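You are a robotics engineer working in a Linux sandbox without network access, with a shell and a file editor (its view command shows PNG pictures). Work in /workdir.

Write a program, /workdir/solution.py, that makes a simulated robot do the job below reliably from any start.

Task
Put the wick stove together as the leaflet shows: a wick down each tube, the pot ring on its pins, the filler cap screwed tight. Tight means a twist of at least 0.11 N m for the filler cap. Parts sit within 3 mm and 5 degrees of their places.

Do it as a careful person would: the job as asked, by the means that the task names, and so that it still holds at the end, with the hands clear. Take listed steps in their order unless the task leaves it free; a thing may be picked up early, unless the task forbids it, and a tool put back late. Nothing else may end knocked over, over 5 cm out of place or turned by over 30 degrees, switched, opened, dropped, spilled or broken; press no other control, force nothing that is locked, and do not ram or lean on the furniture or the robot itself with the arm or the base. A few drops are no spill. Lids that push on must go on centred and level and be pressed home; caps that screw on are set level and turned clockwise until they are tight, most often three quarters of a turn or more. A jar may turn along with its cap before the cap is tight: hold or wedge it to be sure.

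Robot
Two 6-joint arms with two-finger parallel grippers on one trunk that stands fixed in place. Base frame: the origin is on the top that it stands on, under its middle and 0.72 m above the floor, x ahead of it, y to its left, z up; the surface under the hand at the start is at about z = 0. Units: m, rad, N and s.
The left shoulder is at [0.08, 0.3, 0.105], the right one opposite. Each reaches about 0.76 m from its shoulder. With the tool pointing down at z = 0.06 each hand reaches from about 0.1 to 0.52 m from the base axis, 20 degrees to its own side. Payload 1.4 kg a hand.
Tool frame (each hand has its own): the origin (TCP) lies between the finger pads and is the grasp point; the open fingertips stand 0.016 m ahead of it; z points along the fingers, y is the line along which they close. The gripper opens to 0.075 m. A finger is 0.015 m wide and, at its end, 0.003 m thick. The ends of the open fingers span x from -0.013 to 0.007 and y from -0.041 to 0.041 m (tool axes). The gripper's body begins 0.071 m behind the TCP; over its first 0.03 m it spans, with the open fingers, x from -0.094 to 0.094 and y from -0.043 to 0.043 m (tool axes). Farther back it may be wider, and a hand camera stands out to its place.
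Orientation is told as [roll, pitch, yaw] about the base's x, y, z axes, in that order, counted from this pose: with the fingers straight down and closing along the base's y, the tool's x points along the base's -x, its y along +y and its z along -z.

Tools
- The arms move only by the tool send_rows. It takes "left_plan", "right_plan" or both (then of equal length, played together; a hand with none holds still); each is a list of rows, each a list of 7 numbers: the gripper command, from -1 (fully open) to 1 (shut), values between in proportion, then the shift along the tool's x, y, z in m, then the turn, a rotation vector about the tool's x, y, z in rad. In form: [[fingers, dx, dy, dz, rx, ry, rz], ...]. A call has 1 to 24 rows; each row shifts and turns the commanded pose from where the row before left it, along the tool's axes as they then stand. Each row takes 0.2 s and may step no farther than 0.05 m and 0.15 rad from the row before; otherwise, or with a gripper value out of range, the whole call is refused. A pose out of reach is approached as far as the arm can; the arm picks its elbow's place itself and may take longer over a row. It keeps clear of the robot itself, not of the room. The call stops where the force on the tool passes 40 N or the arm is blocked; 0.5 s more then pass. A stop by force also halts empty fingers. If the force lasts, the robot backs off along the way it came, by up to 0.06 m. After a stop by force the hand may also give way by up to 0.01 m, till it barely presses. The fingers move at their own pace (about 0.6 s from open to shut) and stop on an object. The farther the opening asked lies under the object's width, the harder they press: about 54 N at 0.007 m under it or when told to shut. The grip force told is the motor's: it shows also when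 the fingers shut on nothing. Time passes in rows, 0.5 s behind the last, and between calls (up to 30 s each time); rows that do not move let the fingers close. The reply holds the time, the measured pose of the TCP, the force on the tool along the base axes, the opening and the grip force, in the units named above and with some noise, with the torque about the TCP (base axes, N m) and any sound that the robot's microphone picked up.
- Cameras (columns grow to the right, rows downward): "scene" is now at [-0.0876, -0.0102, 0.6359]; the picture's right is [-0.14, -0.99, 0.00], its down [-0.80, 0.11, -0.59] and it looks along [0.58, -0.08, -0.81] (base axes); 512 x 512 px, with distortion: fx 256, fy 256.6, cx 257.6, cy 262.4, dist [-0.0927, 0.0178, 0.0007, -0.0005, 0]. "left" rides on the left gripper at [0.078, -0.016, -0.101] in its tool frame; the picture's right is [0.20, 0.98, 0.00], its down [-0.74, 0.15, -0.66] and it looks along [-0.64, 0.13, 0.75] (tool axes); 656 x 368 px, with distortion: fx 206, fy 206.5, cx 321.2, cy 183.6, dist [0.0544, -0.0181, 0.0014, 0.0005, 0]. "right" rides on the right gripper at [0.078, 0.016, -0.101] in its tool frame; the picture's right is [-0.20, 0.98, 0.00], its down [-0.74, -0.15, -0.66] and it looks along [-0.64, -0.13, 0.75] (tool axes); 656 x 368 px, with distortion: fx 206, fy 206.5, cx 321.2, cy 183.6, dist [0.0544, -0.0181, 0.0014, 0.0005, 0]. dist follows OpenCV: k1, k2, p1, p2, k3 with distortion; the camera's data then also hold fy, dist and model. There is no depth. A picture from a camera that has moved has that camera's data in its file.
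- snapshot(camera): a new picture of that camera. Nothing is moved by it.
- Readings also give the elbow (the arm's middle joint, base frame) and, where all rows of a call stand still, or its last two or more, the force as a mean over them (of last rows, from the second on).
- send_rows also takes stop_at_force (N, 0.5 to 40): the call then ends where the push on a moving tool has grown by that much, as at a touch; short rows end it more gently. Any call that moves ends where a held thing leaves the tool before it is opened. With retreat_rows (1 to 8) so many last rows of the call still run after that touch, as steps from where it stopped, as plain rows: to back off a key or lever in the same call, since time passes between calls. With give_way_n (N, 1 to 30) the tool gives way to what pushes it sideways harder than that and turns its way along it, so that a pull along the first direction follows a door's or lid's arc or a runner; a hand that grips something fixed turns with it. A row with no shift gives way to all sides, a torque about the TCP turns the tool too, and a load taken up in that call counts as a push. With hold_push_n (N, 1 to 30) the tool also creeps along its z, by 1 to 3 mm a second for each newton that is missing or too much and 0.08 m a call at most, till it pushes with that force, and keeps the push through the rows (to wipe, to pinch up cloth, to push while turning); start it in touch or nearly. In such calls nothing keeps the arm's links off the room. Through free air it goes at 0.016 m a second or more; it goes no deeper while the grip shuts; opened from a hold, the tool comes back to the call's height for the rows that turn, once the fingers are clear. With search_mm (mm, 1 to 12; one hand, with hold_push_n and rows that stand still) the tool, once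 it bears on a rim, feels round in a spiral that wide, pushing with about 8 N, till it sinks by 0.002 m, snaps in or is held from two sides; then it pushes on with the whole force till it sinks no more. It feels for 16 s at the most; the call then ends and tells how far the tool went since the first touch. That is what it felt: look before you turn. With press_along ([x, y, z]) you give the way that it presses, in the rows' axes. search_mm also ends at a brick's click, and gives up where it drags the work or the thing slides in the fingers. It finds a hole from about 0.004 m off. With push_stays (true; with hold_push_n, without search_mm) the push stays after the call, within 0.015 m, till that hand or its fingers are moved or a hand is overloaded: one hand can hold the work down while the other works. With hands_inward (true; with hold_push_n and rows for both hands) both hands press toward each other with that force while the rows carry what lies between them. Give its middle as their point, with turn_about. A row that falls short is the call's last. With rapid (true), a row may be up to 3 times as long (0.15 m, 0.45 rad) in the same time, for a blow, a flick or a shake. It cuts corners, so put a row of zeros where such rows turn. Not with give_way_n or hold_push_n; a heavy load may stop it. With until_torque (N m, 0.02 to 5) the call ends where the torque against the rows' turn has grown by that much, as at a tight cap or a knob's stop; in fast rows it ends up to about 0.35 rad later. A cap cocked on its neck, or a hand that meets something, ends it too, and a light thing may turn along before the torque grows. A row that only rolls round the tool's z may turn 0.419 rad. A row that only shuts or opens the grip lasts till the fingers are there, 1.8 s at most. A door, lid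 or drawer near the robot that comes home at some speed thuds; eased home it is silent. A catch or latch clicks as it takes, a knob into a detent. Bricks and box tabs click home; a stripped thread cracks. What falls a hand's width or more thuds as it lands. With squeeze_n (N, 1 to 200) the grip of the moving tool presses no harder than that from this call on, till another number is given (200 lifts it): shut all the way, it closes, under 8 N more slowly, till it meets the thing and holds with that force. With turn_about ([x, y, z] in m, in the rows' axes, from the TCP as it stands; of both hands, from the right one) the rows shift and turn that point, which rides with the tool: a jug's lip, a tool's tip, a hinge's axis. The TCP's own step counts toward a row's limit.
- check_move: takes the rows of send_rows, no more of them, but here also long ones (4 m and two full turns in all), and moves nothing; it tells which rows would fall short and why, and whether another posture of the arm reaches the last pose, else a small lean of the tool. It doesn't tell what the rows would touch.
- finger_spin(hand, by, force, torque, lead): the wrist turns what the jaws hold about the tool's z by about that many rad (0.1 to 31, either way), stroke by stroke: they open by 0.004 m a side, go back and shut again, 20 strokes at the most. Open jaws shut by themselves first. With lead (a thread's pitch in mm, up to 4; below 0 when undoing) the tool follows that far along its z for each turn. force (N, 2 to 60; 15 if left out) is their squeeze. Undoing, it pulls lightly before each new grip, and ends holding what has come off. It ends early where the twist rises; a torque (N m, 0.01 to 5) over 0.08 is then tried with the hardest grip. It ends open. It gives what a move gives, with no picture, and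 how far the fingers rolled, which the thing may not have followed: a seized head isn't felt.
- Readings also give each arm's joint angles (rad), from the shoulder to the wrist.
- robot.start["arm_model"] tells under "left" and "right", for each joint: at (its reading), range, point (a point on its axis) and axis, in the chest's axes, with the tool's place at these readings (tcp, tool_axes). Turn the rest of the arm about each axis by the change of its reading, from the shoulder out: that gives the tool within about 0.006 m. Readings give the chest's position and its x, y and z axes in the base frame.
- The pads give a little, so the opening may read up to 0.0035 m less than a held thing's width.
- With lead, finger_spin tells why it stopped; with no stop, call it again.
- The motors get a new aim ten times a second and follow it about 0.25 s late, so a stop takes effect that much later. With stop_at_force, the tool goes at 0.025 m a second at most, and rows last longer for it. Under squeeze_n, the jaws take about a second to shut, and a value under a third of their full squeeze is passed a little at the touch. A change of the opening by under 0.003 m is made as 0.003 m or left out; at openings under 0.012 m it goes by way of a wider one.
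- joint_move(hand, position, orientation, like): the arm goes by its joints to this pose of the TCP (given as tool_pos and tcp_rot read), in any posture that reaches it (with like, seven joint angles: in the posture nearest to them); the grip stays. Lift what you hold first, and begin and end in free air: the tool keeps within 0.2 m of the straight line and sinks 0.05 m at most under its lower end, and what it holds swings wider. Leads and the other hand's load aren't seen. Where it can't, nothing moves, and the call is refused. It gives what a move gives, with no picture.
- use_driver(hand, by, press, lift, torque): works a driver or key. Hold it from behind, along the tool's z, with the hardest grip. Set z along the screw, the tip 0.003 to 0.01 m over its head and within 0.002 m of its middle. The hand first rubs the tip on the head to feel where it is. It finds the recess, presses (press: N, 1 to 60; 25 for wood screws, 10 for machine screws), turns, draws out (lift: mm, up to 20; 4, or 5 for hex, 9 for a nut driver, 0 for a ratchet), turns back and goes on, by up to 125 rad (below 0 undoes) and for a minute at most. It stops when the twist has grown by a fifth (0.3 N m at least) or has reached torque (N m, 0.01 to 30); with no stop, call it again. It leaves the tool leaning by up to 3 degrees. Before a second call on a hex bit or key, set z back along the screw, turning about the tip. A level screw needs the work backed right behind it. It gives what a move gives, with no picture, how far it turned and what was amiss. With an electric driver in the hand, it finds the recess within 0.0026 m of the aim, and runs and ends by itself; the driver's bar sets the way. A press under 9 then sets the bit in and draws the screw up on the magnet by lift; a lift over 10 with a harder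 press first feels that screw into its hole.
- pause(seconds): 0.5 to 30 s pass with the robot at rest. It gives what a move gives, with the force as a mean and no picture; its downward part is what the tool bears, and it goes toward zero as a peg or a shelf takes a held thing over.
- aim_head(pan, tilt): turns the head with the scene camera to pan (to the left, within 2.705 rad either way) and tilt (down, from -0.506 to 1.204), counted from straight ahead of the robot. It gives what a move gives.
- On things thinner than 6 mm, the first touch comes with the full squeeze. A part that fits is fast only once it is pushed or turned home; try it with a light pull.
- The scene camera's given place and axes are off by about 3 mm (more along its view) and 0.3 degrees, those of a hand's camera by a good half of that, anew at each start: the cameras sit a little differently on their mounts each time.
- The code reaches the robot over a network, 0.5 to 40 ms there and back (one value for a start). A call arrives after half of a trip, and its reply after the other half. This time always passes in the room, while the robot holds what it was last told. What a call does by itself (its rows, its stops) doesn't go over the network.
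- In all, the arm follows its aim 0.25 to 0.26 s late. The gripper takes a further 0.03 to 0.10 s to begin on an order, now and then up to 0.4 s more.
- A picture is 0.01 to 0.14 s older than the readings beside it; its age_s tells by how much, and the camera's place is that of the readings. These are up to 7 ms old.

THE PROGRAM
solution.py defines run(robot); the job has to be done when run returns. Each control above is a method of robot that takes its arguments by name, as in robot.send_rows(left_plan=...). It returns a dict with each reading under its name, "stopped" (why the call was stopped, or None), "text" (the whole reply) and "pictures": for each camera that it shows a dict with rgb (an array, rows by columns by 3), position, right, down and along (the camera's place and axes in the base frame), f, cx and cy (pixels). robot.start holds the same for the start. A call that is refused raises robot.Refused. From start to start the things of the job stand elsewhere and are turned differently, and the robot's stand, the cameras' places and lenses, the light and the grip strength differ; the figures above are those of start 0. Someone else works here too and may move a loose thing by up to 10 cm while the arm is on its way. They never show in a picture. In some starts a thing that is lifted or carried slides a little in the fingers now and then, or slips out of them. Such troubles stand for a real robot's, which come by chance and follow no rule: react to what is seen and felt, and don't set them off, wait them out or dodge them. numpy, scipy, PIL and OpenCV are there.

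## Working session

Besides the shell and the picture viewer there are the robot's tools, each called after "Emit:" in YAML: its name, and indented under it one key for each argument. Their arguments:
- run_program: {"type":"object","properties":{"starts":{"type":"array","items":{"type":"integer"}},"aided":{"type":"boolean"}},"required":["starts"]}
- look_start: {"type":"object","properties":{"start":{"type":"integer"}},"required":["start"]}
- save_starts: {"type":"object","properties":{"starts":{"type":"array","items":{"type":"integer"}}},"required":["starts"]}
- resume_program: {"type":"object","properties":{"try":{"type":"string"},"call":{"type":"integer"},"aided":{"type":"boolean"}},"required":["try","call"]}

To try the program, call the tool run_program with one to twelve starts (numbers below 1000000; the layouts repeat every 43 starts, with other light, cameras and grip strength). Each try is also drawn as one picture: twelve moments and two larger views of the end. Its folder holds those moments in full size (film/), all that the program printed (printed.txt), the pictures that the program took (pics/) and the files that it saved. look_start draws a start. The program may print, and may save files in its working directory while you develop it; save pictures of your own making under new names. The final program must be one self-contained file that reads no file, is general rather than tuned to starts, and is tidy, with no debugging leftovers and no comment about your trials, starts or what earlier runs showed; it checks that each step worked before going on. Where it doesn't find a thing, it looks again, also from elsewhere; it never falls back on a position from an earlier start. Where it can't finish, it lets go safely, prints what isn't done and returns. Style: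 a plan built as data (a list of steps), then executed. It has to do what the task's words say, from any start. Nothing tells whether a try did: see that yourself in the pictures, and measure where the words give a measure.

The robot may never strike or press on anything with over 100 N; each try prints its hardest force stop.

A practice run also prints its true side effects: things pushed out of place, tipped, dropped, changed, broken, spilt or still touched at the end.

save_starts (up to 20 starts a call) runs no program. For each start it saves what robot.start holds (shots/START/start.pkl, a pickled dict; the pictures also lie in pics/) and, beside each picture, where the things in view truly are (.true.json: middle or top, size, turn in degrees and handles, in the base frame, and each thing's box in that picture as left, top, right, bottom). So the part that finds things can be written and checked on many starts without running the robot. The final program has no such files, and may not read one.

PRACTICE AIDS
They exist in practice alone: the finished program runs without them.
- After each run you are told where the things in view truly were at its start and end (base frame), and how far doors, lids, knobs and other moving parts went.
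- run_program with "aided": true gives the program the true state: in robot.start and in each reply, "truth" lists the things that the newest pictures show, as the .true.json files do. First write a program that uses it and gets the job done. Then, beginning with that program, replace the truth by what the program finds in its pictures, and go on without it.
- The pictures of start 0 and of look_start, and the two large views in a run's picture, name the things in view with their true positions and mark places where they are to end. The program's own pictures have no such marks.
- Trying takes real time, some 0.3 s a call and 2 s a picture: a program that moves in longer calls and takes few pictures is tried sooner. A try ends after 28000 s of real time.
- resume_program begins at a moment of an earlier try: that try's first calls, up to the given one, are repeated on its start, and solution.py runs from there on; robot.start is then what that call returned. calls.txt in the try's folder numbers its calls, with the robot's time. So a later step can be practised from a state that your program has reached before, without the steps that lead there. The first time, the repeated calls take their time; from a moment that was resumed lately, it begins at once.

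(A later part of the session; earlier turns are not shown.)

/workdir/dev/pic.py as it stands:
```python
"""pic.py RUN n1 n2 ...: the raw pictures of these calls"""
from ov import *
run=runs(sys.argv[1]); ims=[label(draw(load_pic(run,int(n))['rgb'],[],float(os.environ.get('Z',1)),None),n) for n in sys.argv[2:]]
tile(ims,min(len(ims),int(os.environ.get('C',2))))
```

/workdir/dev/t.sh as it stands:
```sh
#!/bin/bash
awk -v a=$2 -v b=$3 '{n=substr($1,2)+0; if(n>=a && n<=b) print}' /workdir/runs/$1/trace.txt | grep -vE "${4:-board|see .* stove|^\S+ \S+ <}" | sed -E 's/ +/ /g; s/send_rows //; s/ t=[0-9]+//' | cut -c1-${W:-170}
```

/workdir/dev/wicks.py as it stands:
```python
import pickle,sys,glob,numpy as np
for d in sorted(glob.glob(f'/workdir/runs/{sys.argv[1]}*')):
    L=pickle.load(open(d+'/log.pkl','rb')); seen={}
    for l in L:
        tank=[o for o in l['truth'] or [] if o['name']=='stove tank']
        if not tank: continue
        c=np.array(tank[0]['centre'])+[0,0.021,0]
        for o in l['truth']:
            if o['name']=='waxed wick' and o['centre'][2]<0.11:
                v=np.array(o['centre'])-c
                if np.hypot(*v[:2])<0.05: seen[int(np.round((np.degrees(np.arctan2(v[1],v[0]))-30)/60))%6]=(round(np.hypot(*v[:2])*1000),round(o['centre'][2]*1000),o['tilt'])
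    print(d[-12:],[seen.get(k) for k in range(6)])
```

Emit:
run_program:
  starts: [225,229,232,235,236,237,238,239,240,241,243,244]
  aided: true

```text
start 225: the program ran to its end; ended at 1054 s after 676 calls; force stops 0; side effects: none; picture: runs/029_start225/film.png
truly, at the start (base frame, m): waxed wick middle [0.33, 0.145, 0.044], turned -90.0 degrees; waxed wick middle [0.33, 0.105, 0.044], turned -90.0 degrees; inner sleeve middle [0.284, 0.298, 0.053], turned 91.0 degrees; outer sleeve middle [0.159, 0.161, 0.055], turned -78.0 degrees; wind shield middle [0.417, 0.281, 0.043], turned 159.0 degrees; pot ring middle [0.37, -0.386, 0.039], turned -90.0 degrees; filler cap middle [0.254, -0.251, 0.024], turned 34.0 degrees; wick stove leaflet middle [0.578, -0.34, 0.133], turned -90.0 degrees; wick board middle [0.31, -0.08, 0.022], turned -90.0 degrees; stove tank middle [0.265, -0.091, 0.111], turned -90.0 degrees
truly, at the end (base frame, m): inner sleeve middle [0.266, -0.07, 0.143], turned 8.0 degrees; outer sleeve middle [0.266, -0.07, 0.145], turned -111.0 degrees; wind shield middle [0.266, -0.069, 0.133], turned 89.0 degrees; flame spreader middle [0.265, -0.069, 0.186], turned -125.0 degrees; pot ring middle [0.257, -0.074, 0.207], turned 30.0 degrees; filler cap middle [0.266, -0.198, 0.082], turned 63.0 degrees; wick stove leaflet middle [0.578, -0.34, 0.133], turned -90.0 degrees; stove tank middle [0.265, -0.091, 0.111], turned -90.0 degrees; wick board middle [0.31, -0.08, 0.022], turned -90.0 degrees
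[307 t=503] setback: the right arm stopped: stopped in row 9 (right hand): the held thing left the tool; the commanded pose is now the measured one
[670 t=1047] twist on the cap: 0.44 N m
[676 t=1054] the stove is put together
[676 t=1054] finished; cpu 254

start 229: the program ran to its end; ended at 981 s after 574 calls; force stops 0; side effects: none; picture: runs/029_start229/film.png
truly, at the start (base frame, m): waxed wick middle [0.29, 0.145, 0.044], turned -90.0 degrees; waxed wick middle [0.33, 0.145, 0.044], turned -90.0 degrees; waxed wick middle [0.25, 0.105, 0.044], turned -90.0 degrees; waxed wick middle [0.33, 0.105, 0.044], turned -90.0 degrees; inner sleeve middle [0.454, -0.076, 0.053], turned -73.0 degrees; outer sleeve middle [0.111, 0.139, 0.049], turned 124.0 degrees; wind shield middle [0.466, 0.245, 0.043], turned 103.0 degrees; flame spreader middle [0.13, -0.426, 0.022], turned -29.0 degrees; pot ring middle [0.37, -0.386, 0.039], turned -90.0 degrees; filler cap middle [0.199, -0.505, 0.024], turned 97.0 degrees; wick stove leaflet middle [0.578, -0.34, 0.133], turned -90.0 degrees; wick board middle [0.31, -0.08, 0.022], turned -90.0 degrees; stove tank middle [0.265, -0.091, 0.111], turned -90.0 degrees
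truly, at the end (base frame, m): inner sleeve middle [0.265, -0.07, 0.143], turned -72.0 degrees; outer sleeve middle [0.266, -0.07, 0.145], turned 63.0 degrees; wind shield middle [0.265, -0.07, 0.133], turned 30.0 degrees; flame spreader middle [0.265, -0.07, 0.186], turned -170.0 degrees; pot ring middle [0.256, -0.075, 0.207], turned 30.0 degrees; filler cap middle [0.265, -0.198, 0.082], turned -144.0 degrees; wick stove leaflet middle [0.578, -0.34, 0.133], turned -90.0 degrees; stove tank middle [0.265, -0.091, 0.111], turned -90.0 degrees; wick board middle [0.31, -0.08, 0.022], turned -90.0 degrees
[568 t=973] twist on the cap: 0.40 N m
[574 t=981] the stove is put together
[574 t=981] finished; cpu 243

start 232: the program ran to its end; ended at 904 s after 498 calls; force stops 0; side effects: none; picture: runs/029_start232/film.png
truly, at the start (base frame, m): waxed wick middle [0.3, 0.295, 0.044], turned -90.0 degrees; waxed wick middle [0.34, 0.295, 0.044], turned -90.0 degrees; waxed wick middle [0.38, 0.295, 0.044], turned -90.0 degrees; waxed wick middle [0.3, 0.255, 0.044], turned -90.0 degrees; waxed wick middle [0.34, 0.255, 0.044], turned -90.0 degrees; waxed wick middle [0.38, 0.255, 0.044], turned -90.0 degrees; inner sleeve middle [0.478, 0.085, 0.053], turned -40.0 degrees; outer sleeve middle [0.175, 0.365, 0.051], turned -76.0 degrees; wind shield middle [0.5, 0.341, 0.043], turned 27.0 degrees; flame spreader middle [0.172, -0.169, 0.02], turned -130.0 degrees; pot ring middle [0.42, -0.236, 0.039], turned -90.0 degrees; filler cap middle [0.262, -0.115, 0.024], turned -178.0 degrees; wick board middle [0.36, 0.07, 0.022], turned -90.0 degrees; stove tank middle [0.315, 0.059, 0.111], turned -90.0 degrees; wick stove leaflet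 middle [0.628, -0.19, 0.133], turned -90.0 degrees
truly, at the end (base frame, m): inner sleeve middle [0.314, 0.08, 0.143], turned -65.0 degrees; outer sleeve middle [0.315, 0.079, 0.145], turned 160.0 degrees; wind shield middle [0.315, 0.079, 0.133], turned -30.0 degrees; flame spreader middle [0.314, 0.08, 0.186], turned -35.0 degrees; pot ring middle [0.314, 0.089, 0.207], turned -90.0 degrees; filler cap middle [0.314, -0.048, 0.082], turned -148.0 degrees; stove tank middle [0.315, 0.059, 0.111], turned -90.0 degrees; wick board middle [0.36, 0.07, 0.022], turned -90.0 degrees; wick stove leaflet middle [0.628, -0.19, 0.133], turned -90.0 degrees
[208 t=390] setback: the inner sleeve isn't where it was
[492 t=895] twist on the cap: 0.47 N m
[498 t=904] the stove is put together
[498 t=904] finished; cpu 255

start 235: the program ran to its end; ended at 879 s after 505 calls; force stops 0; side effects: none; picture: runs/029_start235/film.png
truly, at the start (base frame, m): waxed wick middle [0.3, 0.245, 0.044], turned -90.0 degrees; waxed wick middle [0.34, 0.245, 0.044], turned -90.0 degrees; waxed wick middle [0.38, 0.245, 0.044], turned -90.0 degrees; waxed wick middle [0.3, 0.205, 0.044], turned -90.0 degrees; waxed wick middle [0.34, 0.205, 0.044], turned -90.0 degrees; waxed wick middle [0.38, 0.205, 0.044], turned -90.0 degrees; inner sleeve middle [0.508, 0.191, 0.053], turned 41.0 degrees; outer sleeve middle [0.238, 0.358, 0.055], turned 12.0 degrees; wind shield middle [0.513, 0.353, 0.043], turned 104.0 degrees; flame spreader middle [0.175, -0.243, 0.021], turned 136.0 degrees; pot ring middle [0.42, -0.286, 0.039], turned -90.0 degrees; filler cap middle [0.299, -0.354, 0.024], turned -148.0 degrees; wick stove leaflet middle [0.63, -0.22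, 0.133], turned -89.0 degrees; wick board middle [0.36, 0.02, 0.022], turned -90.0 degrees; stove tank middle [0.315, 0.009, 0.111], turned -90.0 degrees
truly, at the end (base frame, m): inner sleeve middle [0.315, 0.029, 0.143], turned 4.0 degrees; outer sleeve middle [0.315, 0.029, 0.145], turned -73.0 degrees; wind shield middle [0.315, 0.029, 0.133], turned 77.0 degrees; flame spreader middle [0.315, 0.029, 0.186], turned -137.0 degrees; pot ring middle [0.306, 0.025, 0.207], turned 30.0 degrees; filler cap middle [0.315, -0.098, 0.082], turned 14.0 degrees; wick stove leaflet middle [0.63, -0.22, 0.133], turned -89.0 degrees; stove tank middle [0.315, 0.009, 0.111], turned -90.0 degrees; wick board middle [0.36, 0.02, 0.022], turned -90.0 degrees
[284 t=496] setback: the wind shield isn't where it was
[499 t=870] twist on the cap: 0.33 N m
[505 t=879] the stove is put together
[505 t=879] finished; cpu 233

start 236: the program ran to its end; ended at 913 s after 520 calls; force stops 0; side effects: none; picture: runs/029_start236/film.png
truly, at the start (base frame, m): waxed wick middle [0.25, 0.245, 0.044], turned -90.0 degrees; waxed wick middle [0.29, 0.245, 0.044], turned -90.0 degrees; waxed wick middle [0.33, 0.245, 0.044], turned -90.0 degrees; waxed wick middle [0.25, 0.205, 0.044], turned -90.0 degrees; waxed wick middle [0.29, 0.205, 0.044], turned -90.0 degrees; waxed wick middle [0.33, 0.205, 0.044], turned -90.0 degrees; inner sleeve middle [0.45, 0.19, 0.053], turned 38.0 degrees; outer sleeve middle [0.211, 0.327, 0.055], turned -178.0 degrees; wind shield middle [0.468, 0.393, 0.043], turned -126.0 degrees; flame spreader middle [0.215, -0.235, 0.028], turned -90.0 degrees; pot ring middle [0.37, -0.286, 0.039], turned -90.0 degrees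; wick stove leaflet middle [0.578, -0.24, 0.133], turned -90.0 degrees; wick board middle [0.31, 0.02, 0.022], turned -90.0 degrees; stove tank middle [0.265, 0.009, 0.111], turned -90.0 degrees
truly, at the end (base frame, m): inner sleeve middle [0.265, 0.029, 0.143], turned 3.0 degrees; outer sleeve middle [0.266, 0.03, 0.145], turned 170.0 degrees; wind shield middle [0.265, 0.03, 0.133], turned 163.0 degrees; flame spreader middle [0.265, 0.029, 0.186], turned -92.0 degrees; pot ring middle [0.265, 0.039, 0.207], turned -90.0 degrees; filler cap middle [0.266, -0.098, 0.082], turned 172.0 degrees; wick stove leaflet middle [0.578, -0.24, 0.133], turned -90.0 degrees; stove tank middle [0.265, 0.009, 0.111], turned -90.0 degrees; wick board middle [0.31, 0.02, 0.022], turned -90.0 degrees
[241 t=416] setback: the flame spreader isn't where it was
[514 t=904] twist on the cap: 0.53 N m
[520 t=913] the stove is put together
[520 t=913] finished; cpu 267

start 237: the program ran to its end; ended at 938 s after 539 calls; force stops 0; side effects: none; picture: runs/029_start237/film.png
truly, at the start (base frame, m): waxed wick middle [0.3, 0.295, 0.044], turned -90.0 degrees; waxed wick middle [0.34, 0.295, 0.044], turned -90.0 degrees; waxed wick middle [0.38, 0.295, 0.044], turned -90.0 degrees; waxed wick middle [0.3, 0.255, 0.044], turned -90.0 degrees; waxed wick middle [0.34, 0.255, 0.044], turned -90.0 degrees; waxed wick middle [0.38, 0.255, 0.044], turned -90.0 degrees; inner sleeve middle [0.513, 0.16, 0.053], turned 6.0 degrees; outer sleeve middle [0.235, 0.407, 0.055], turned -103.0 degrees; wind shield middle [0.519, 0.361, 0.043], turned 51.0 degrees; flame spreader middle [0.168, -0.215, 0.016], turned 127.0 degrees; pot ring middle [0.42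, -0.236, 0.039], turned -90.0 degrees; filler cap middle [0.298, -0.337, 0.024], turned 16.0 degrees; wick board middle [0.36, 0.07, 0.022], turned -90.0 degrees; stove tank middle [0.315, 0.059, 0.111], turned -90.0 degrees; wick stove leaflet middle [0.628, -0.19, 0.133], turned -90.0 degrees
truly, at the end (base frame, m): inner sleeve middle [0.316, 0.08, 0.143], turned -18.0 degrees; outer sleeve middle [0.316, 0.079, 0.145], turned -151.0 degrees; wind shield middle [0.316, 0.08, 0.133], turned -34.0 degrees; flame spreader middle [0.316, 0.08, 0.186], turned -171.0 degrees; pot ring middle [0.315, 0.09, 0.207], turned -90.0 degrees; filler cap middle [0.315, -0.048, 0.082], turned 160.0 degrees; stove tank middle [0.315, 0.059, 0.111], turned -90.0 degrees; wick board middle [0.36, 0.07, 0.022], turned -90.0 degrees; wick stove leaflet middle [0.628, -0.19, 0.133], turned -90.0 degrees
[534 t=931] twist on the cap: 0.35 N m
[539 t=938] the stove is put together
[539 t=938] finished; cpu 266

start 238: the program ran to its end; ended at 875 s after 516 calls; force stops 0; side effects: none; picture: runs/029_start238/film.png
truly, at the start (base frame, m): waxed wick middle [0.3, 0.195, 0.044], turned -90.0 degrees; waxed wick middle [0.34, 0.195, 0.044], turned -90.0 degrees; waxed wick middle [0.38, 0.195, 0.044], turned -90.0 degrees; waxed wick middle [0.34, 0.155, 0.044], turned -90.0 degrees; waxed wick middle [0.38, 0.155, 0.044], turned -90.0 degrees; inner sleeve middle [0.503, 0.042, 0.053], turned 99.0 degrees; outer sleeve middle [0.181, 0.274, 0.053], turned -147.0 degrees; wind shield middle [0.495, 0.349, 0.043], turned -84.0 degrees; flame spreader middle [0.232, -0.276, 0.028], turned 135.0 degrees; pot ring middle [0.42, -0.336, 0.039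], turned -90.0 degrees; wick stove leaflet middle [0.635, -0.295, 0.133], turned -90.0 degrees; stove tank middle [0.315, -0.041, 0.111], turned -90.0 degrees; wick board middle [0.36, -0.03, 0.022], turned -90.0 degrees
truly, at the end (base frame, m): inner sleeve middle [0.314, -0.02, 0.143], turned 75.0 degrees; outer sleeve middle [0.315, -0.02, 0.145], turned 165.0 degrees; wind shield middle [0.315, -0.021, 0.133], turned -167.0 degrees; flame spreader middle [0.314, -0.02, 0.186], turned -153.0 degrees; pot ring middle [0.306, -0.025, 0.207], turned 30.0 degrees; filler cap middle [0.314, -0.148, 0.082], turned 180.0 degrees; wick stove leaflet middle [0.635, -0.295, 0.133], turned -90.0 degrees; stove tank middle [0.315, -0.041, 0.111], turned -90.0 degrees; wick board middle [0.36, -0.03, 0.022], turned -90.0 degrees
[318 t=548] setback: the right arm fell short
[510 t=866] twist on the cap: 0.34 N m
[516 t=875] the stove is put together
[516 t=875] finished; cpu 230

start 239: the program ran to its end; ended at 985 s after 537 calls; force stops 0; side effects: none; picture: runs/029_start239/film.png
truly, at the start (base frame, m): waxed wick middle [0.3, 0.295, 0.044], turned -90.0 degrees; waxed wick middle [0.34, 0.295, 0.044], turned -90.0 degrees; waxed wick middle [0.38, 0.295, 0.044], turned -90.0 degrees; waxed wick middle [0.3, 0.255, 0.044], turned -90.0 degrees; waxed wick middle [0.34, 0.255, 0.044], turned -90.0 degrees; waxed wick middle [0.38, 0.255, 0.044], turned -90.0 degrees; inner sleeve middle [0.522, 0.2, 0.053], turned 27.0 degrees; outer sleeve middle [0.279, 0.456, 0.055], turned -52.0 degrees; wind shield middle [0.513, 0.425, 0.043], turned 26.0 degrees; flame spreader middle [0.186, -0.168, 0.024], turned -62.0 degrees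; pot ring middle [0.42, -0.236, 0.039], turned -90.0 degrees; filler cap middle [0.236, -0.327, 0.024], turned -157.0 degrees; wick board middle [0.36, 0.07, 0.022], turned -90.0 degrees; stove tank middle [0.315, 0.059, 0.111], turned -90.0 degrees; wick stove leaflet middle [0.628, -0.19, 0.133], turned -90.0 degrees
truly, at the end (base frame, m): inner sleeve middle [0.314, 0.079, 0.143], turned -10.0 degrees; outer sleeve middle [0.315, 0.079, 0.145], turned -112.0 degrees; wind shield middle [0.314, 0.078, 0.133], turned -31.0 degrees; flame spreader middle [0.313, 0.079, 0.186], turned -26.0 degrees; pot ring middle [0.313, 0.088, 0.207], turned -91.0 degrees; filler cap middle [0.312, -0.049, 0.082], turned 15.0 degrees; stove tank middle [0.314, 0.058, 0.111], turned -91.0 degrees; wick board middle [0.36, 0.07, 0.022], turned -90.0 degrees; wick stove leaflet middle [0.628, -0.19, 0.133], turned -90.0 degrees
[256 t=479] setback: the left arm stopped: stopped in row 6 (left hand): the held thing left the tool; the commanded pose is now the measured one
[410 t=729] setback: the right arm fell short
[437 t=793] setback: the left arm fell short
[531 t=976] twist on the cap: 0.42 N m
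[537 t=985] the stove is put together
[537 t=985] finished; cpu 287

start 240: the program ran to its end; ended at 878 s after 536 calls; force stops 0; side effects: none; picture: runs/029_start240/film.png
truly, at the start (base frame, m): waxed wick middle [0.3, 0.145, 0.044], turned -90.0 degrees; waxed wick middle [0.34, 0.145, 0.044], turned -90.0 degrees; waxed wick middle [0.38, 0.145, 0.044], turned -90.0 degrees; waxed wick middle [0.3, 0.105, 0.044], turned -90.0 degrees; waxed wick middle [0.34, 0.105, 0.044], turned -90.0 degrees; waxed wick middle [0.38, 0.105, 0.044], turned -90.0 degrees; inner sleeve middle [0.492, 0.123, 0.053], turned 136.0 degrees; outer sleeve middle [0.257, 0.265, 0.055], turned -74.0 degrees; wind shield middle [0.496, 0.257, 0.043], turned 2.0 degrees; flame spreader middle [0.234, -0.32, 0.028], turned -104.0 degrees; pot ring middle [0.42, -0.386, 0.039], turned -90.0 degrees; filler cap middle [0.297, -0.502, 0.024], turned -79.0 degrees; wick stove leaflet middle [0.63, -0.324, 0.133], turned -91.0 degrees; stove tank middle [0.315, -0.091, 0.111], turned -90.0 degrees; wick board middle [0.36, -0.08, 0.022], turned -90.0 degrees
truly, at the end (base frame, m): inner sleeve middle [0.315, -0.071, 0.143], turned 99.0 degrees; outer sleeve middle [0.315, -0.07, 0.145], turned -90.0 degrees; wind shield middle [0.316, -0.071, 0.133], turned -71.0 degrees; flame spreader middle [0.314, -0.07, 0.186], turned -20.0 degrees; pot ring middle [0.306, -0.076, 0.207], turned 30.0 degrees; filler cap middle [0.315, -0.199, 0.082], turned 125.0 degrees; stove tank middle [0.315, -0.091, 0.111], turned -90.0 degrees; wick stove leaflet middle [0.63, -0.324, 0.133], turned -91.0 degrees; wick board middle [0.36, -0.08, 0.022], turned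 -90.0 degrees
[530 t=869] twist on the cap: 0.43 N m
[536 t=878] the stove is put together
[536 t=878] finished; cpu 224

start 241: the program ran to its end; ended at 820 s after 494 calls; force stops 0; side effects: none; picture: runs/029_start241/film.png
truly, at the start (base frame, m): waxed wick middle [0.3, 0.245, 0.044], turned -90.0 degrees; waxed wick middle [0.34, 0.245, 0.044], turned -90.0 degrees; waxed wick middle [0.38, 0.245, 0.044], turned -90.0 degrees; waxed wick middle [0.3, 0.205, 0.044], turned -90.0 degrees; waxed wick middle [0.34, 0.205, 0.044], turned -90.0 degrees; waxed wick middle [0.38, 0.205, 0.044], turned -90.0 degrees; inner sleeve middle [0.482, 0.114, 0.053], turned 130.0 degrees; outer sleeve middle [0.182, 0.239, 0.053], turned -126.0 degrees; wind shield middle [0.468, 0.346, 0.043], turned 170.0 degrees; flame spreader middle [0.183, -0.236, 0.023], turned -133.0 degrees; pot ring middle [0.42, -0.286, 0.039], turned -90.0 degrees; filler cap middle [0.274, -0.147, 0.024], turned -96.0 degrees; wick stove leaflet middle [0.628, -0.24, 0.133], turned -90.0 degrees; wick board middle [0.36, 0.02, 0.022], turned -90.0 degrees; stove tank middle [0.315, 0.009, 0.111], turned -90.0 degrees
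truly, at the end (base frame, m): inner sleeve middle [0.315, 0.029, 0.143], turned 105.0 degrees; outer sleeve middle [0.315, 0.029, 0.145], turned -78.0 degrees; wind shield middle [0.315, 0.029, 0.133], turned 112.0 degrees; flame spreader middle [0.315, 0.028, 0.186], turned -65.0 degrees; pot ring middle [0.307, 0.025, 0.207], turned 30.0 degrees; filler cap middle [0.314, -0.098, 0.082], turned -18.0 degrees; wick stove leaflet middle [0.628, -0.24, 0.133], turned -90.0 degrees; stove tank middle [0.315, 0.009, 0.111], turned -90.0 degrees; wick board middle [0.36, 0.02, 0.022], turned -90.0 degrees
[488 t=811] twist on the cap: 0.38 N m
[494 t=820] the stove is put together
[494 t=820] finished; cpu 221

start 243: the program ran to its end; ended at 935 s after 519 calls; force stops 0; side effects: none; picture: runs/029_start243/film.png
truly, at the start (base frame, m): waxed wick middle [0.3, 0.195, 0.044], turned -90.0 degrees; waxed wick middle [0.34, 0.195, 0.044], turned -90.0 degrees; waxed wick middle [0.38, 0.195, 0.044], turned -90.0 degrees; waxed wick middle [0.34, 0.155, 0.044], turned -90.0 degrees; waxed wick middle [0.38, 0.155, 0.044], turned -90.0 degrees; inner sleeve middle [0.497, -0.032, 0.053], turned -165.0 degrees; outer sleeve middle [0.239, 0.283, 0.055], turned -166.0 degrees; wind shield middle [0.507, 0.358, 0.041], turned -170.0 degrees; pot ring middle [0.42, -0.336, 0.039], turned -90.0 degrees; filler cap middle [0.29, -0.257, 0.024], turned -52.0 degrees; wick stove leaflet middle [0.628, -0.29, 0.133], turned -90.0 degrees; stove tank middle [0.315, -0.041, 0.111], turned -90.0 degrees; wick board middle [0.36, -0.03, 0.022], turned -90.0 degrees
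truly, at the end (base frame, m): inner sleeve middle [0.315, -0.02, 0.143], turned -166.0 degrees; outer sleeve middle [0.316, -0.021, 0.145], turned -167.0 degrees; wind shield middle [0.316, -0.02, 0.133], turned 117.0 degrees; flame spreader middle [0.314, -0.02, 0.186], turned 165.0 degrees; pot ring middle [0.307, -0.024, 0.207], turned 30.0 degrees; filler cap middle [0.315, -0.148, 0.082], turned 15.0 degrees; wick stove leaflet middle [0.628, -0.29, 0.133], turned -90.0 degrees; stove tank middle [0.315, -0.041, 0.111], turned -90.0 degrees; wick board middle [0.36, -0.03, 0.022], turned -90.0 degrees
[513 t=927] twist on the cap: 0.42 N m
[519 t=935] the stove is put together
[519 t=935] finished; cpu 253

start 244: the program ran to its end; ended at 538 s after 284 calls; force stops 0; side effects: none; picture: runs/029_start244/film.png
truly, at the start (base frame, m): waxed wick middle [0.3, 0.195, 0.044], turned -90.0 degrees; waxed wick middle [0.34, 0.195, 0.044], turned -90.0 degrees; waxed wick middle [0.38, 0.195, 0.044], turned -90.0 degrees; waxed wick middle [0.34, 0.155, 0.044], turned -90.0 degrees; waxed wick middle [0.38, 0.155, 0.044], turned -90.0 degrees; inner sleeve middle [0.447, 0.156, 0.053], turned -15.0 degrees; outer sleeve middle [0.203, 0.262, 0.055], turned -103.0 degrees; wind shield middle [0.505, 0.343, 0.043], turned -3.0 degrees; pot ring middle [0.42, -0.336, 0.039], turned -90.0 degrees; filler cap middle [0.197, -0.234, 0.024], turned 109.0 degrees; wick stove leaflet middle [0.634, -0.283, 0.133], turned -90.0 degrees; stove tank middle [0.315, -0.041, 0.111], turned -90.0 degrees; wick board middle [0.36, -0.03, 0.022], turned -90.0 degrees
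truly, at the end (base frame, m): waxed wick middle [0.349, -0.001, 0.094], turned -78.0 degrees; waxed wick middle [0.281, -0.001, 0.094], turned -106.0 degrees; waxed wick middle [0.315, 0.019, 0.094], turned -162.0 degrees; waxed wick middle [0.281, -0.039, 0.094], turned -163.0 degrees; waxed wick middle [0.349, -0.04, 0.094], turned -103.0 degrees; inner sleeve middle [0.315, -0.02, 0.143], turned -39.0 degrees; outer sleeve middle [0.203, 0.262, 0.055], turned -103.0 degrees; wind shield middle [0.505, 0.343, 0.043], turned -3.0 degrees; flame spreader middle [0.276, -0.35, 0.028], turned -145.0 degrees; pot ring middle [0.42, -0.336, 0.039], turned -90.0 degrees; filler cap middle [0.197, -0.234, 0.024], turned 109.0 degrees; wick stove leaflet middle [0.634, -0.283, 0.133], turned -90.0 degrees; stove tank middle [0.315, -0.041, 0.111], turned -90.0 degrees; wick board middle [0.36, -0.03, 0.022], turned -90.0 degrees
[229 t=384] setback: no hand can take the flame spreader
[234 t=399] setback: no hand can take the flame spreader
[241 t=424] setback: no hand can take the flame spreader
[246 t=440] setback: no hand can take the flame spreader
[251 t=455] setback: no hand can take the flame spreader
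[256 t=472] setback: no hand can take the flame spreader
[273 t=517] setback: the right arm stopped: stopped in row 4 (right hand): the arm was blocked; the commanded pose is now the measured one
[284 t=538] not done: flame spreader, wind shield, outer sleeve, pot ring, filler cap
[284 t=538] finished; cpu 221
```

```bash
cd /workdir; W=190 dev/t.sh 029_start244 0 60 'see .* (stove|board)|rows=' | grep -i 'spreader' | head -20; echo ...; W=190 dev/t.sh 029_start244 220 284 'see .* (stove|board)|park|recover'
```

```text
[24] candidate flame spreader: ev 5 wit 0 at [ 0.179 -0.37 0.012] tilt 176 looks 5
[26] candidate flame spreader: ev 34 wit 1 at [ 0.175 -0.366 0.013] tilt 157 looks 6
[28] candidate flame spreader: ev 49 wit 2 at [ 0.173 -0.366 0.02 ] tilt 21 looks 7
...
[220] left rows=5 p=[ 0.3085 -0.0244 0.1846] F=[1.7, -0.4, 0.8] T=[0.03, 0.04, 0.02] w=0.0576 g=26.0 
[220] off_seat inner sleeve: side 0.5 up -0.3 tilt 0.5
[220] off_seat inner sleeve: side 0.5 up -0.3 tilt 0.5
[220] < set_down cpu 2.8s
[220] > let_go left
[221] left rows=2 p=[ 0.3086 -0.0245 0.1848] F=[0.1, 0.2, -2.2] T=[0.01, 0.01, 0.01] w=0.0746 g=0.1 
[222] left rows=6 p=[ 0.311 -0.0265 0.2345] F=[0.0, 1.1, -2.1] T=[-0.02, 0.03, -0.01] w=0.0746 g=0.1 
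[222] < let_go cpu 0.0s
[222] > confirm inner sleeve inner sleeve
[224] see left inner sleeve: True 0.56/110 0.56/110 moved 0.8mm 0.3deg | err [-0.3 -0.3 0.2] tilt 0/0 z [0.105, 0.18]
[224] see right inner sleeve: True 0.84/58 0.66/94 moved 0.3mm 0.0deg | err [-0.4 -0.1 0.4] tilt 0/0 z [0.105, 0.18]
[224] off_seat inner sleeve: side 0.3 up -0.5 tilt 0.3
[224] < confirm cpu 0.4s
[224] < fit_part cpu 11.9s
[224] > fit_part flame spreader flame spreader
[224] > find 
[224] candidate flame spreader: ev 0 wit 0 at [ 0.173 -0.366 0.02 ] tilt 21 looks 0
[225] right rows=5 p=[ 0.2688 -0.2082 0.1823] F=[-0.1, 2.1, -2.6] T=[-0.01, -0.05, 0.01] w=0.075 g=0.1 
[226] right rows=12 p=[ 0.2337 -0.215 0.1704] F=[-0.4, -1.4, -1.1] T=[0.03, -0.02, 0.02] w=0.075 g=0.1 
[227] candidate flame spreader: ev 21 wit 1 at [ 0.172 -0.368 0.021] tilt 21 looks 1
[228] right rows=13 p=[ 0.2012 -0.4365 0.1883] F=[0.7, 0.5, 0.8] T=[-0.02, 0.02, 0.0] w=0.075 g=0.0 
[229] candidate flame spreader: ev 37 wit 2 at [ 0.173 -0.367 0.02 ] tilt 20 looks 2
[229] < find cpu 9.1s
[229] off_seat flame spreader: side 373.4 up -166.9 tilt 19.6
[229] < fit_part cpu 10.7s
[229] setback: no hand can take the flame spreader
[230] > fit_part flame spreader flame spreader
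[230] > find 
[230] candidate flame spreader: ev 0 wit 0 at [ 0.173 -0.367 0.02 ] tilt 20 looks 0
[231] right rows=5 p=[ 0.1612 -0.4132 0.1822] F=[-0.4, 0.0, -0.5] T=[0.0, -0.02, 0.03] w=0.075 g=0.0 
[232] candidate flame spreader: ev 29 wit 1 at [ 0.173 -0.366 0.019] tilt 22 looks 1
[233] right rows=14 p=[ 0.2245 -0.2965 0.1741] F=[0.1, 0.3, 0.4] T=[0.01, 0.02, -0.01] w=0.075 g=0.1 
[234] candidate flame spreader: ev 45 wit 2 at [ 0.173 -0.367 0.02 ] tilt 19 looks 2
[234] < find cpu 7.6s
[234] off_seat flame spreader: side 373.2 up -166.8 tilt 19.0
[234] < fit_part cpu 9.5s
[234] setback: no hand can take the flame spreader
[235] > fit_part flame spreader flame spreader
[235] > find 
[235] candidate flame spreader: ev 0 wit 0 at [ 0.173 -0.367 0.02 ] tilt 19 looks 0
[236] right rows=14 p=[ 0.2677 -0.4236 0.1807] F=[1.3, 0.9, -0.8] T=[0.01, 0.05, -0.02] w=0.075 g=0.1 
[237] candidate flame spreader: ev 41 wit 1 at [ 0.171 -0.368 0.019] tilt 20 looks 1
[238] right rows=20 p=[ 0.1748 -0.214 0.1732] F=[0.3, 1.5, 2.0] T=[-0.05, 0.0, -0.03] w=0.075 g=0.0 
[239] candidate flame spreader: ev 42 wit 1 at [ 0.171 -0.367 0.019] tilt 21 looks 2
[240] right rows=10 p=[ 0.1722 -0.4359 0.1942] F=[-0.9, 0.3, -0.9] T=[-0.02, 0.0, 0.0] w=0.075 g=0.1 
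[241] candidate flame spreader: ev 62 wit 2 at [ 0.173 -0.367 0.02 ] tilt 21 looks 3
[241] < find cpu 12.9s
[241] off_seat flame spreader: side 373.4 up -167.3 tilt 20.5
[241] < fit_part cpu 14.5s
[241] setback: no hand can take the flame spreader
[242] > fit_part flame spreader flame spreader
[242] > find 
[242] candidate flame spreader: ev 0 wit 0 at [ 0.173 -0.367 0.02 ] tilt 21 looks 0
[243] right rows=7 p=[ 0.1786 -0.4062 0.1904] F=[0.7, 0.9, 0.4] T=[-0.04, 0.01, -0.08] w=0.075 g=0.0 
[244] candidate flame spreader: ev 32 wit 1 at [ 0.173 -0.367 0.019] tilt 23 looks 1
[245] right rows=18 p=[ 0.1852 -0.3442 0.172 ] F=[-0.1, 0.2, -0.8] T=[-0.04, 0.03, 0.04] w=0.075 g=0.1 
[246] candidate flame spreader: ev 53 wit 2 at [ 0.173 -0.366 0.019] tilt 22 looks 2
[246] < find cpu 8.3s
[246] off_seat flame spreader: side 372.9 up -168.3 tilt 22.2
[246] < fit_part cpu 10.1s
[246] setback: no hand can take the flame spreader
[247] > fit_part flame spreader flame spreader
[247] > find 
[247] candidate flame spreader: ev 0 wit 0 at [ 0.173 -0.366 0.019] tilt 22 looks 0
[248] right rows=6 p=[ 0.1877 -0.3073 0.1892] F=[1.0, -1.0, 0.7] T=[0.01, 0.05, -0.02] w=0.075 g=0.0 
[249] candidate flame spreader: ev 13 wit 1 at [ 0.177 -0.367 0.017] tilt 167 looks 1
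[250] right rows=12 p=[ 0.2948 -0.3822 0.1763] F=[-0.9, 0.9, -0.8] T=[-0.02, 0.03, -0.01] w=0.075 g=0.0 
[251] candidate flame spreader: ev 33 wit 2 at [ 0.172 -0.367 0.02 ] tilt 21 looks 2
[251] < find cpu 8.0s
[251] off_seat flame spreader: side 373.5 up -167.1 tilt 20.7
[251] < fit_part cpu 9.7s
[251] setback: no hand can take the flame spreader
[252] > fit_part flame spreader flame spreader
[252] > find 
[252] candidate flame spreader: ev 0 wit 0 at [ 0.172 -0.367 0.02 ] tilt 21 looks 0
[253] right rows=8 p=[ 0.2575 -0.3085 0.1857] F=[0.4, -0.4, 1.5] T=[0.01, 0.01, -0.02] w=0.075 g=0.1 
[254] candidate flame spreader: ev 27 wit 1 at [ 0.175 -0.367 0.012] tilt 156 looks 1
[255] right rows=20 p=[ 0.0977 -0.4752 0.193 ] F=[-1.8, 0.1, 0.9] T=[0.02, 0.03, 0.05] w=0.075 g=0.0 
[256] candidate flame spreader: ev 53 wit 2 at [ 0.174 -0.367 0.02 ] tilt 19 looks 2
[256] < find cpu 8.6s
[256] off_seat flame spreader: side 373.3 up -167.5 tilt 18.9
[256] < fit_part cpu 10.7s
[256] setback: no hand can take the flame spreader
[257] > fit_part flame spreader flame spreader
[257] > find 
[257] candidate flame spreader: ev 0 wit 0 at [ 0.174 -0.367 0.02 ] tilt 19 looks 0
[258] right rows=17 p=[ 0.243 -0.3384 0.1891] F=[0.3, -0.3, 0.1] T=[0.0, 0.03, 0.03] w=0.075 g=0.0 
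[259] candidate flame spreader: ev 25 wit 1 at [ 0.176 -0.367 0.011] tilt 158 looks 1
[260] right rows=17 p=[ 0.1481 -0.4345 0.2 ] F=[0.0, 0.3, 0.7] T=[-0.02, -0.02, -0.03] w=0.075 g=0.1 
[261] candidate flame spreader: ev 46 wit 2 at [ 0.173 -0.366 0.02 ] tilt 20 looks 2
[261] < find cpu 8.5s
[261] off_seat flame spreader: side 372.9 up -167.6 tilt 20.3
[262] left rows=15 p=[0.3554 0.298 0.2193] F=[-0.2, 0.2, -1.8] T=[-0.02, -0.05, -0.02] w=0.0746 g=0.1 
[262] move flame spreader right cost 15.4 lean -10 grip (0, 0, 0.02) from [ 0.173 -0.366 0.02 ] tilt 20
[262] > take flame spreader 
[263] right rows=2 p=[ 0.1477 -0.4351 0.1995] F=[-0.4, 0.9, -0.9] T=[0.0, 0.03, -0.03] w=0.0343 g=0.0 
[264] right rows=22 p=[ 0.1311 -0.3913 0.0805] F=[1.2, -1.2, -0.5] T=[0.01, 0.04, -0.03] w=0.0343 g=0.1 
[265] see right flame spreader: True 0.81/75 0.82/75 moved 0.9mm 1.5deg | err [ 1.4 -0.7 -0.6] tilt 19/20 z [-0.007, 0.047]
[266] right rows=4 p=[ 0.1447 -0.3949 0.0653] F=[-0.6, -0.6, 0.0] T=[0.01, -0.04, -0.04] w=0.0343 g=0.0 
[267] see right flame spreader: True 0.79/71 0.79/71 moved 0.2mm 0.4deg | err [ 1.5 -0.6 -0.6] tilt 19/20 z [-0.007, 0.047]
[268] right rows=5 p=[ 0.154 -0.3943 0.0371] F=[-1.0, -0.2, 1.2] T=[0.0, -0.05, 0.05] w=0.0343 g=0.1 
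[269] right rows=4 p=[ 0.1542 -0.3942 0.0367] F=[-0.8, -1.1, 2.5] T=[-0.01, -0.05, 0.01] w=0.017 g=30.9 {'squeeze_n': 30} 
[270] right rows=6 p=[ 0.1375 -0.3937 0.0776] F=[0.6, -1.4, -1.2] T=[0.03, -0.01, 0.0] w=0.017 g=30.0 
[271] see right flame spreader: True 0.82/52 0.84/52 moved 1.3mm 0.7deg | err [ 0.4 -0.3 0.2] tilt 18/18 z [0.036, 0.087]
[271] < take cpu 1.0s
[271] > lay_down right 
[272] left rows=4 p=[0.3552 0.2988 0.2193] F=[1.4, 0.6, 1.3] T=[0.01, -0.01, -0.02] w=0.0746 g=0.0 
[273] right rows=6 p=[ 0.1369 -0.3934 0.1087] F=[0.5, 0.0, 0.7] T=[-0.01, -0.01, 0.04] w=0.017 g=29.8 stopped in row 4 (right hand): the arm was blocked; the commanded pose is now the measur
[273] < lay_down cpu 0.0s
[273] < fit_part cpu 14.6s
[273] setback: the right arm stopped: stopped in row 4 (right hand): the arm was blocked; the commanded pose is now the measured one
[273] > put_aside right
[273] > lay_down right 
[274] left rows=4 p=[0.3552 0.2985 0.2192] F=[-0.1, -0.5, -0.3] T=[0.0, -0.02, 0.02] w=0.0746 g=0.0 ['stops so far: 1']
[275] right rows=5 p=[ 0.1371 -0.3907 0.1519] F=[0.4, 0.9, -1.3] T=[-0.01, 0.05, -0.05] w=0.017 g=29.9 ['stops so far: 1']
[276] right rows=20 p=[ 0.2804 -0.3558 0.0952] F=[-1.5, 0.0, -1.1] T=[0.0, 0.0, -0.01] w=0.0168 g=30.0 ['the right forearm leant on something, up to 4 N', 'stops so far: 1']
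[277] see right flame spreader: True 0.88/53 0.92/53 moved 0.4mm 0.2deg | err [0.7 0.2 0.7] tilt 1/2 z [0.068, 0.096]
[278] right rows=10 p=[ 0.2803 -0.3556 0.0539] F=[0.2, -0.1, 0.1] T=[0.04, 0.0, 0.02] w=0.0168 g=29.5 ['stops so far: 1']
[279] see right flame spreader: True 0.78/53 0.81/53 moved 0.1mm 0.2deg | err [ 0.6 -0.2 -0. ] tilt 0/1 z [0.028, 0.055]
[280] right rows=5 p=[ 0.2775 -0.3554 0.04 ] F=[1.2, -1.0, 2.7] T=[-0.03, 0.0, -0.01] w=0.0168 g=30.4 ['stops so far: 1']
[280] > let_go right
[281] right rows=2 p=[ 0.277 -0.3554 0.0396] F=[2.0, -0.4, 0.4] T=[-0.01, 0.05, 0.0] w=0.0338 g=0.1 ['stops so far: 1']
[282] right rows=6 p=[ 0.2773 -0.3551 0.0797] F=[0.7, 0.1, -0.3] T=[-0.02, -0.02, 0.02] w=0.0338 g=0.1 ['stops so far: 1']
[282] < let_go cpu 0.0s
[282] < lay_down cpu 1.1s
[282] < put_aside cpu 2.4s
[283] left rows=4 p=[0.3552 0.2986 0.2192] F=[0.6, -0.4, -0.1] T=[0.02, -0.03, -0.03] w=0.0746 g=0.1 ['stops so far: 1']
[284] right rows=9 p=[ 0.3504 -0.3024 0.2266] F=[-2.4, -1.2, -2.8] T=[-0.01, -0.03, 0.01] w=0.0338 g=0.1 ['stops so far: 1']
[284] not done: flame spreader, wind shield, outer sleeve, pot ring, filler cap
[284] left errors [ 8.6 -2.8 -4.2] [ 0.3 -1.1 0. ] [-0.15 0.6 -0.41 3.09 0.44 -1.1 ] cam [ 0.0778 -0.0193 -0.1001]
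[284] right errors [21.6 2.4 -4.5] [-0.3 -1.3 0. ] [ 0.11 0.76 0.17 5.42 -0.2 -3.76] cam [ 0.0775 0.018 -0.0994]
[284] stove [0. 0. 0.] [0. 0. 0.]
[284] board [ 45.6 -10.7 0.3] [-0. 0. 0.3]
[284] wick [33.9 19.4 49.3] [-0. -0.3 0. ]
[284] wick [-0.1 38.8 49.9] [ 0.1 -0. 0. ]
[284] wick [-33.9 19.6 49.8] [-0.2 -0.2 -0. ]
[284] wick [-34.1 -19.4 49.7] [-0.1 -0.1 0. ]
[284] wick [ -0.4 -39.1 50.2] [-0.1 -0.2 0. ]
[284] wick [ 34.2 -19.8 50. ] [ 0.3 -0.1 0. ]
[284] inner sleeve [-0.4 0.1 90.7] [ 0.3 -0.1 -0. ]
[284] flame spreader [ -38.5 -329.9 0.7] [ -0.1 0.1 -155.4]
[284] wind shield [191.5 364.1 -0.8] [-0.5 0.7 60.8]
[284] outer sleeve [-111.3 280.5 0.2] [ -0.7 1.4 121. ]
[284] pot ring [ 106.7 -326.6 11.7] [-0.1 -0. 0.2]
[284] filler cap [-116.7 -214.9 0.3] [ 0.2 -3.5 0.3]
[284] finished; cpu 221
```

```bash
cd /workdir; python3 dev/wicks.py 029; grep -h "out of reach" runs/029*/trace.txt | cut -c1-420
```

```text
029_start225 [(39, 94, 0), (39, 94, 0), (39, 94, 0), (39, 94, 0), (38, 94, 0), (39, 94, 0)]
029_start229 [(38, 94, 0), (39, 94, 0), (39, 94, 0), (39, 94, 0), (40, 94, 0), (39, 94, 0)]
029_start232 [(39, 94, 0), (38, 94, 0), (39, 94, 0), (39, 94, 0), (40, 94, 0), (40, 94, 0)]
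029_start235 [(38, 94, 0), (39, 94, 0), (39, 94, 0), (38, 94, 0), (39, 94, 0), (38, 94, 0)]
029_start236 [(38, 94, 0), (39, 94, 0), (39, 94, 0), (38, 94, 0), (39, 94, 0), (38, 94, 0)]
029_start237 [(39, 94, 0), (38, 94, 0), (39, 94, 0), (39, 94, 0), (40, 94, 0), (39, 94, 0)]
029_start238 [(38, 94, 0), (39, 94, 0), (39, 94, 0), (39, 94, 0), (40, 94, 0), (40, 94, 0)]
029_start239 [(38, 94, 0), (38, 94, 0), (39, 94, 0), (39, 94, 0), (40, 94, 0), (39, 94, 0)]
029_start240 [(38, 94, 0), (38, 94, 0), (39, 94, 0), (39, 94, 0), (40, 94, 0), (39, 94, 0)]
029_start241 [(38, 94, 0), (39, 94, 0), (39, 94, 0), (39, 94, 0), (39, 94, 0), (39, 94, 0)]
029_start243 [(38, 94, 0), (40, 94, 0), (39, 94, 0), (39, 94, 0), (39, 94, 0), (39, 94, 0)]
029_start244 [(39, 94, 0), (39, 94, 0), (39, 94, 0), (39, 94, 0), (39, 94, 0), (39, 94, 0)]
[318 t=548]    send_rows right rows=6 p=[0.2142 0.2597 0.1698] F=[0.3, -0.7, -1.1] T=[0.03, -0.04, 0.01] w=0.0042 g=53.4   ['right hand out of reach, approached as far as the arm can: row 4 (row 4: the arm would meet the other arm; short by 0.012 m and 0.0 rad)']
[410 t=729]    send_rows right rows=2 p=[0.2901 0.0466 0.2035] F=[-0.4, -0.1, -0.4] T=[-0.01, -0.02, 0.01] w=0.0196 g=0.0   ["right hand out of reach, approached as far as the arm can: row 1 (row 1: the arm can't take that pose from this posture; short by 0.0 m and 0.052 rad)"]
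[437 t=793]    send_rows left rows=22 p=[ 0.1907 -0.1012  0.2253] F=[0.5, -1.0, 0.9] T=[0.05, 0.03, 0.0] w=0.0175 g=0.1   ['left hand out of reach, approached as far as the arm can: row 12 (row 12: the arm would meet the other arm; short by 0.005 m and 0.035 rad)']
```

```bash
cd /workdir/dev; grep -n "^\[27[0-6] " ../runs/029_start244/trace.txt | grep send_rows | cut -c1-330; grep -h "leant\|brush\|bump\|touch" ../runs/02[5-9]*/trace.txt | grep -o "\['[^]]*\]" | sort | uniq -c | sort -rn | head; C=2 python3 pic.py 029_start244 24 265 271 258; cat fake.py
```

```text
720:[270 t=515]    send_rows right rows=6 p=[ 0.1375 -0.3937  0.0776] F=[0.6, -1.4, -1.2] T=[0.03, -0.01, 0.0] w=0.017 g=30.0   
727:[272 t=516]    send_rows left rows=4 p=[0.3552 0.2988 0.2193] F=[1.4, 0.6, 1.3] T=[0.01, -0.01, -0.02] w=0.0746 g=0.0   
729:[273 t=517]    send_rows right rows=6 p=[ 0.1369 -0.3934  0.1087] F=[0.5, 0.0, 0.7] T=[-0.01, -0.01, 0.04] w=0.017 g=29.8  stopped in row 4 (right hand): the arm was blocked; the commanded pose is now the measured one ['the right forearm leant on something, up to 18 N', 'stops so far: 1', 'stopped in row 4 (right hand): the 
736:[274 t=520]    send_rows left rows=4 p=[0.3552 0.2985 0.2192] F=[-0.1, -0.5, -0.3] T=[0.0, -0.02, 0.02] w=0.0746 g=0.0   ['stops so far: 1']
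738:[275 t=522]    send_rows right rows=5 p=[ 0.1371 -0.3907  0.1519] F=[0.4, 0.9, -1.3] T=[-0.01, 0.05, -0.05] w=0.017 g=29.9   ['stops so far: 1']
739:[276 t=527]    send_rows right rows=20 p=[ 0.2804 -0.3558  0.0952] F=[-1.5, 0.0, -1.1] T=[0.0, 0.0, -0.01] w=0.0168 g=30.0   ['the right forearm leant on something, up to 4 N', 'stops so far: 1']
      1 ['the right forearm leant on something, up to 4 N', 'stops so far: 1']
      1 ['the right forearm leant on something, up to 18 N', 'stops so far: 1', 'stopped in row 4 (right hand): the arm was blocked; the commanded pose is now the measured one']
from lib import *
SHN={'waxed wick':'wick'}
def truth_frame(o,shape,lying_far=True):
    c=np.array(o['centre']); t=o['tilt']*DEG
    if o['name']=='pot ring': return pose_of(rot_z((o['yaw']+90)*DEG),c-[0,0.009,0.012])
    out=np.array([np.sign(c[0]-0.33),0,0.]); ax=rot(np.cross(UP,out)*t)
    return pose_of(ax,c-ax@shape.middle)
class Fake:
    def __init__(s,k):
        s.start=pickle.load(open(f'shots/{k}/start.pkl','rb')); s.r=dict(s.start); s.n=0; s.rows=0
        s.truth=json.load(open(f'shots/{k}/pics/000_scene.true.json'))['things']
        for c in SIDES: s.truth+=[o for o in json.load(open(f'shots/{k}/pics/000_{c}.true.json'))['things'] if o['name'] not in [t['name'] for t in s.truth]]
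        s.T={h:pose_of(Rotation.from_euler('xyz',s.start[h+'_tcp_rot']).as_matrix()@TOOL_DOWN,s.start[h+'_tool_pos']) for h in SIDES}
    def send_rows(s,left_plan=None,right_plan=None,**k):
        h='left' if left_plan else 'right'; s.n+=1
        for r in left_plan or right_plan:
            assert length(r[1:4])<=0.05 and length(r[4:])<=0.15,r
            s.T[h]=s.T[h]@pose_of(rot(r[4:]),r[1:4]); s.rows+=1
        T=s.T[h]; q=joints_for(h,T); s.r[h+'_tool_pos']=T[:3,3]; s.r[h+'_tcp_rot']=Rotation.from_matrix(T[:3,:3]@TOOL_DOWN).as_euler('xyz'); s.r[h+'_joint angles']=np.insert(q,2,0)
        s.r[h+'_gripper_width']=(1-r[0])/2*0.075 if r[0]<1 else s.width; s.r['stopped']=None; s.r['text']=''; return dict(s.r)
def setup(k):
    robot=Fake(k); bench=Bench(robot); T={o['name']:o for o in robot.truth}
    c=np.array(T['stove tank']['centre'])+[0,0.021,0]; c[2]=0.015
    bench.stove.put(None,pose_of(None,c),doubt(1,0)); bench.board.put(None,pose_of(None,c-STOVE_ON_BOARD),doubt(1,0)); bench.stove.known=bench.board.known=True
    for i,p in enumerate(bench.parts):
        p.known=True
        if p.name=='wick': p.put(bench.board,bench.board.frame()@pose_of(None,WICK_HOLES[i]),doubt(1,0))
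        elif p.name in T: p.put(None,truth_frame(T[p.name],p.shape),doubt(1,0))
        else: p.put(None,pose_of(None,[0.25,-0.3-0.06*(p.name=='filler cap'),0.015]),doubt(1,0))
    return robot,bench
def desc(arm,tool):
    z=tool[:3,2]; return f"lean {np.arccos(-z[2])/DEG:.0f} q {arm.joints_for(tool).round(2)}"
if __name__=='__main__':
  for k in map(int,sys.argv[1:]):
    robot,bench=setup(k); bench.searching=False; used=set()
    for step in PLAN:
        part=next(p for p in bench.parts if p.name==step.name and p not in used); used.add(part); t=time.time()
        moves=seatings(bench,part,step); m=best_move(bench,part,part.frame(),moves)
        if step.twist: print('   sweeps',[(x.arm.side[0],round(np.arctan2(x.hold.pose[0,2],-x.hold.pose[2,2])/DEG),round(x.cost,1)) for x in moves[:12]])
        if m.arm:
            room=Room(bench,m.arm,[part],NO_BALLS); cl=lambda tool,hs:[round(room.clearance(m.arm.joints_for(m.hold.above(tool,h)),m.hold.grip.opening)*1000) for h in hs]
            t1=time.time(); r0=robot.rows; arm=m.arm; note=''
            try:
                post_watch(bench,part,step,m); arm.hold=m.hold; arm.open(m.hold.grip.opening)
                rise=rise_over(part.shape,part.frame(),m.taking); travel(bench,arm,arm.joints_for(m.hold.above(m.taking,rise))); arm.glide(m.taking); arm.load=part; part.ride(arm); arm.glide(m.hold.above(arm.tool,rise))
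                travel(bench,arm,arm.joints_for(m.hold.above(m.setting,step.rise-step.release))); arm.glide(m.setting); let_go(bench,arm)
            except Setback as e: note=str(e); arm.load=None
            if note or len(sys.argv)<4: print(k,step.name,f'{m.cost:.2f}',m.arm.side,'| take',desc(m.arm,m.taking)[:8],'| set',desc(m.arm,m.setting)[:8],f'{t1-t:.1f}s route {time.time()-t1:.1f}s rows {robot.rows-r0}',note)
        else: print(k,step.name,'NONE',part.frame()[:3,3],part.frame()[:3,2],f'{time.time()-t:.1f}s')
        part.put(bench.stove,seat_of(bench,step),doubt(1,1))Traceback (most recent call last):
  File "/workdir/dev/pic.py", line 3, in <module>
    run=runs(sys.argv[1]); ims=[label(draw(load_pic(run,int(n))['rgb'],[],float(os.environ.get('Z',1)),None),n) for n in sys.argv[2:]]
                                           ~~~~~~~~^^^^^^^^^^^^
  File "/workdir/dev/ov.py", line 8, in load_pic
    f=files[snaps.index(n+OFFSET(run))-len(snaps)]
            ~~~~~~~~~~~^^^^^^^^^^^^^^^
ValueError: 258 is not in list
```

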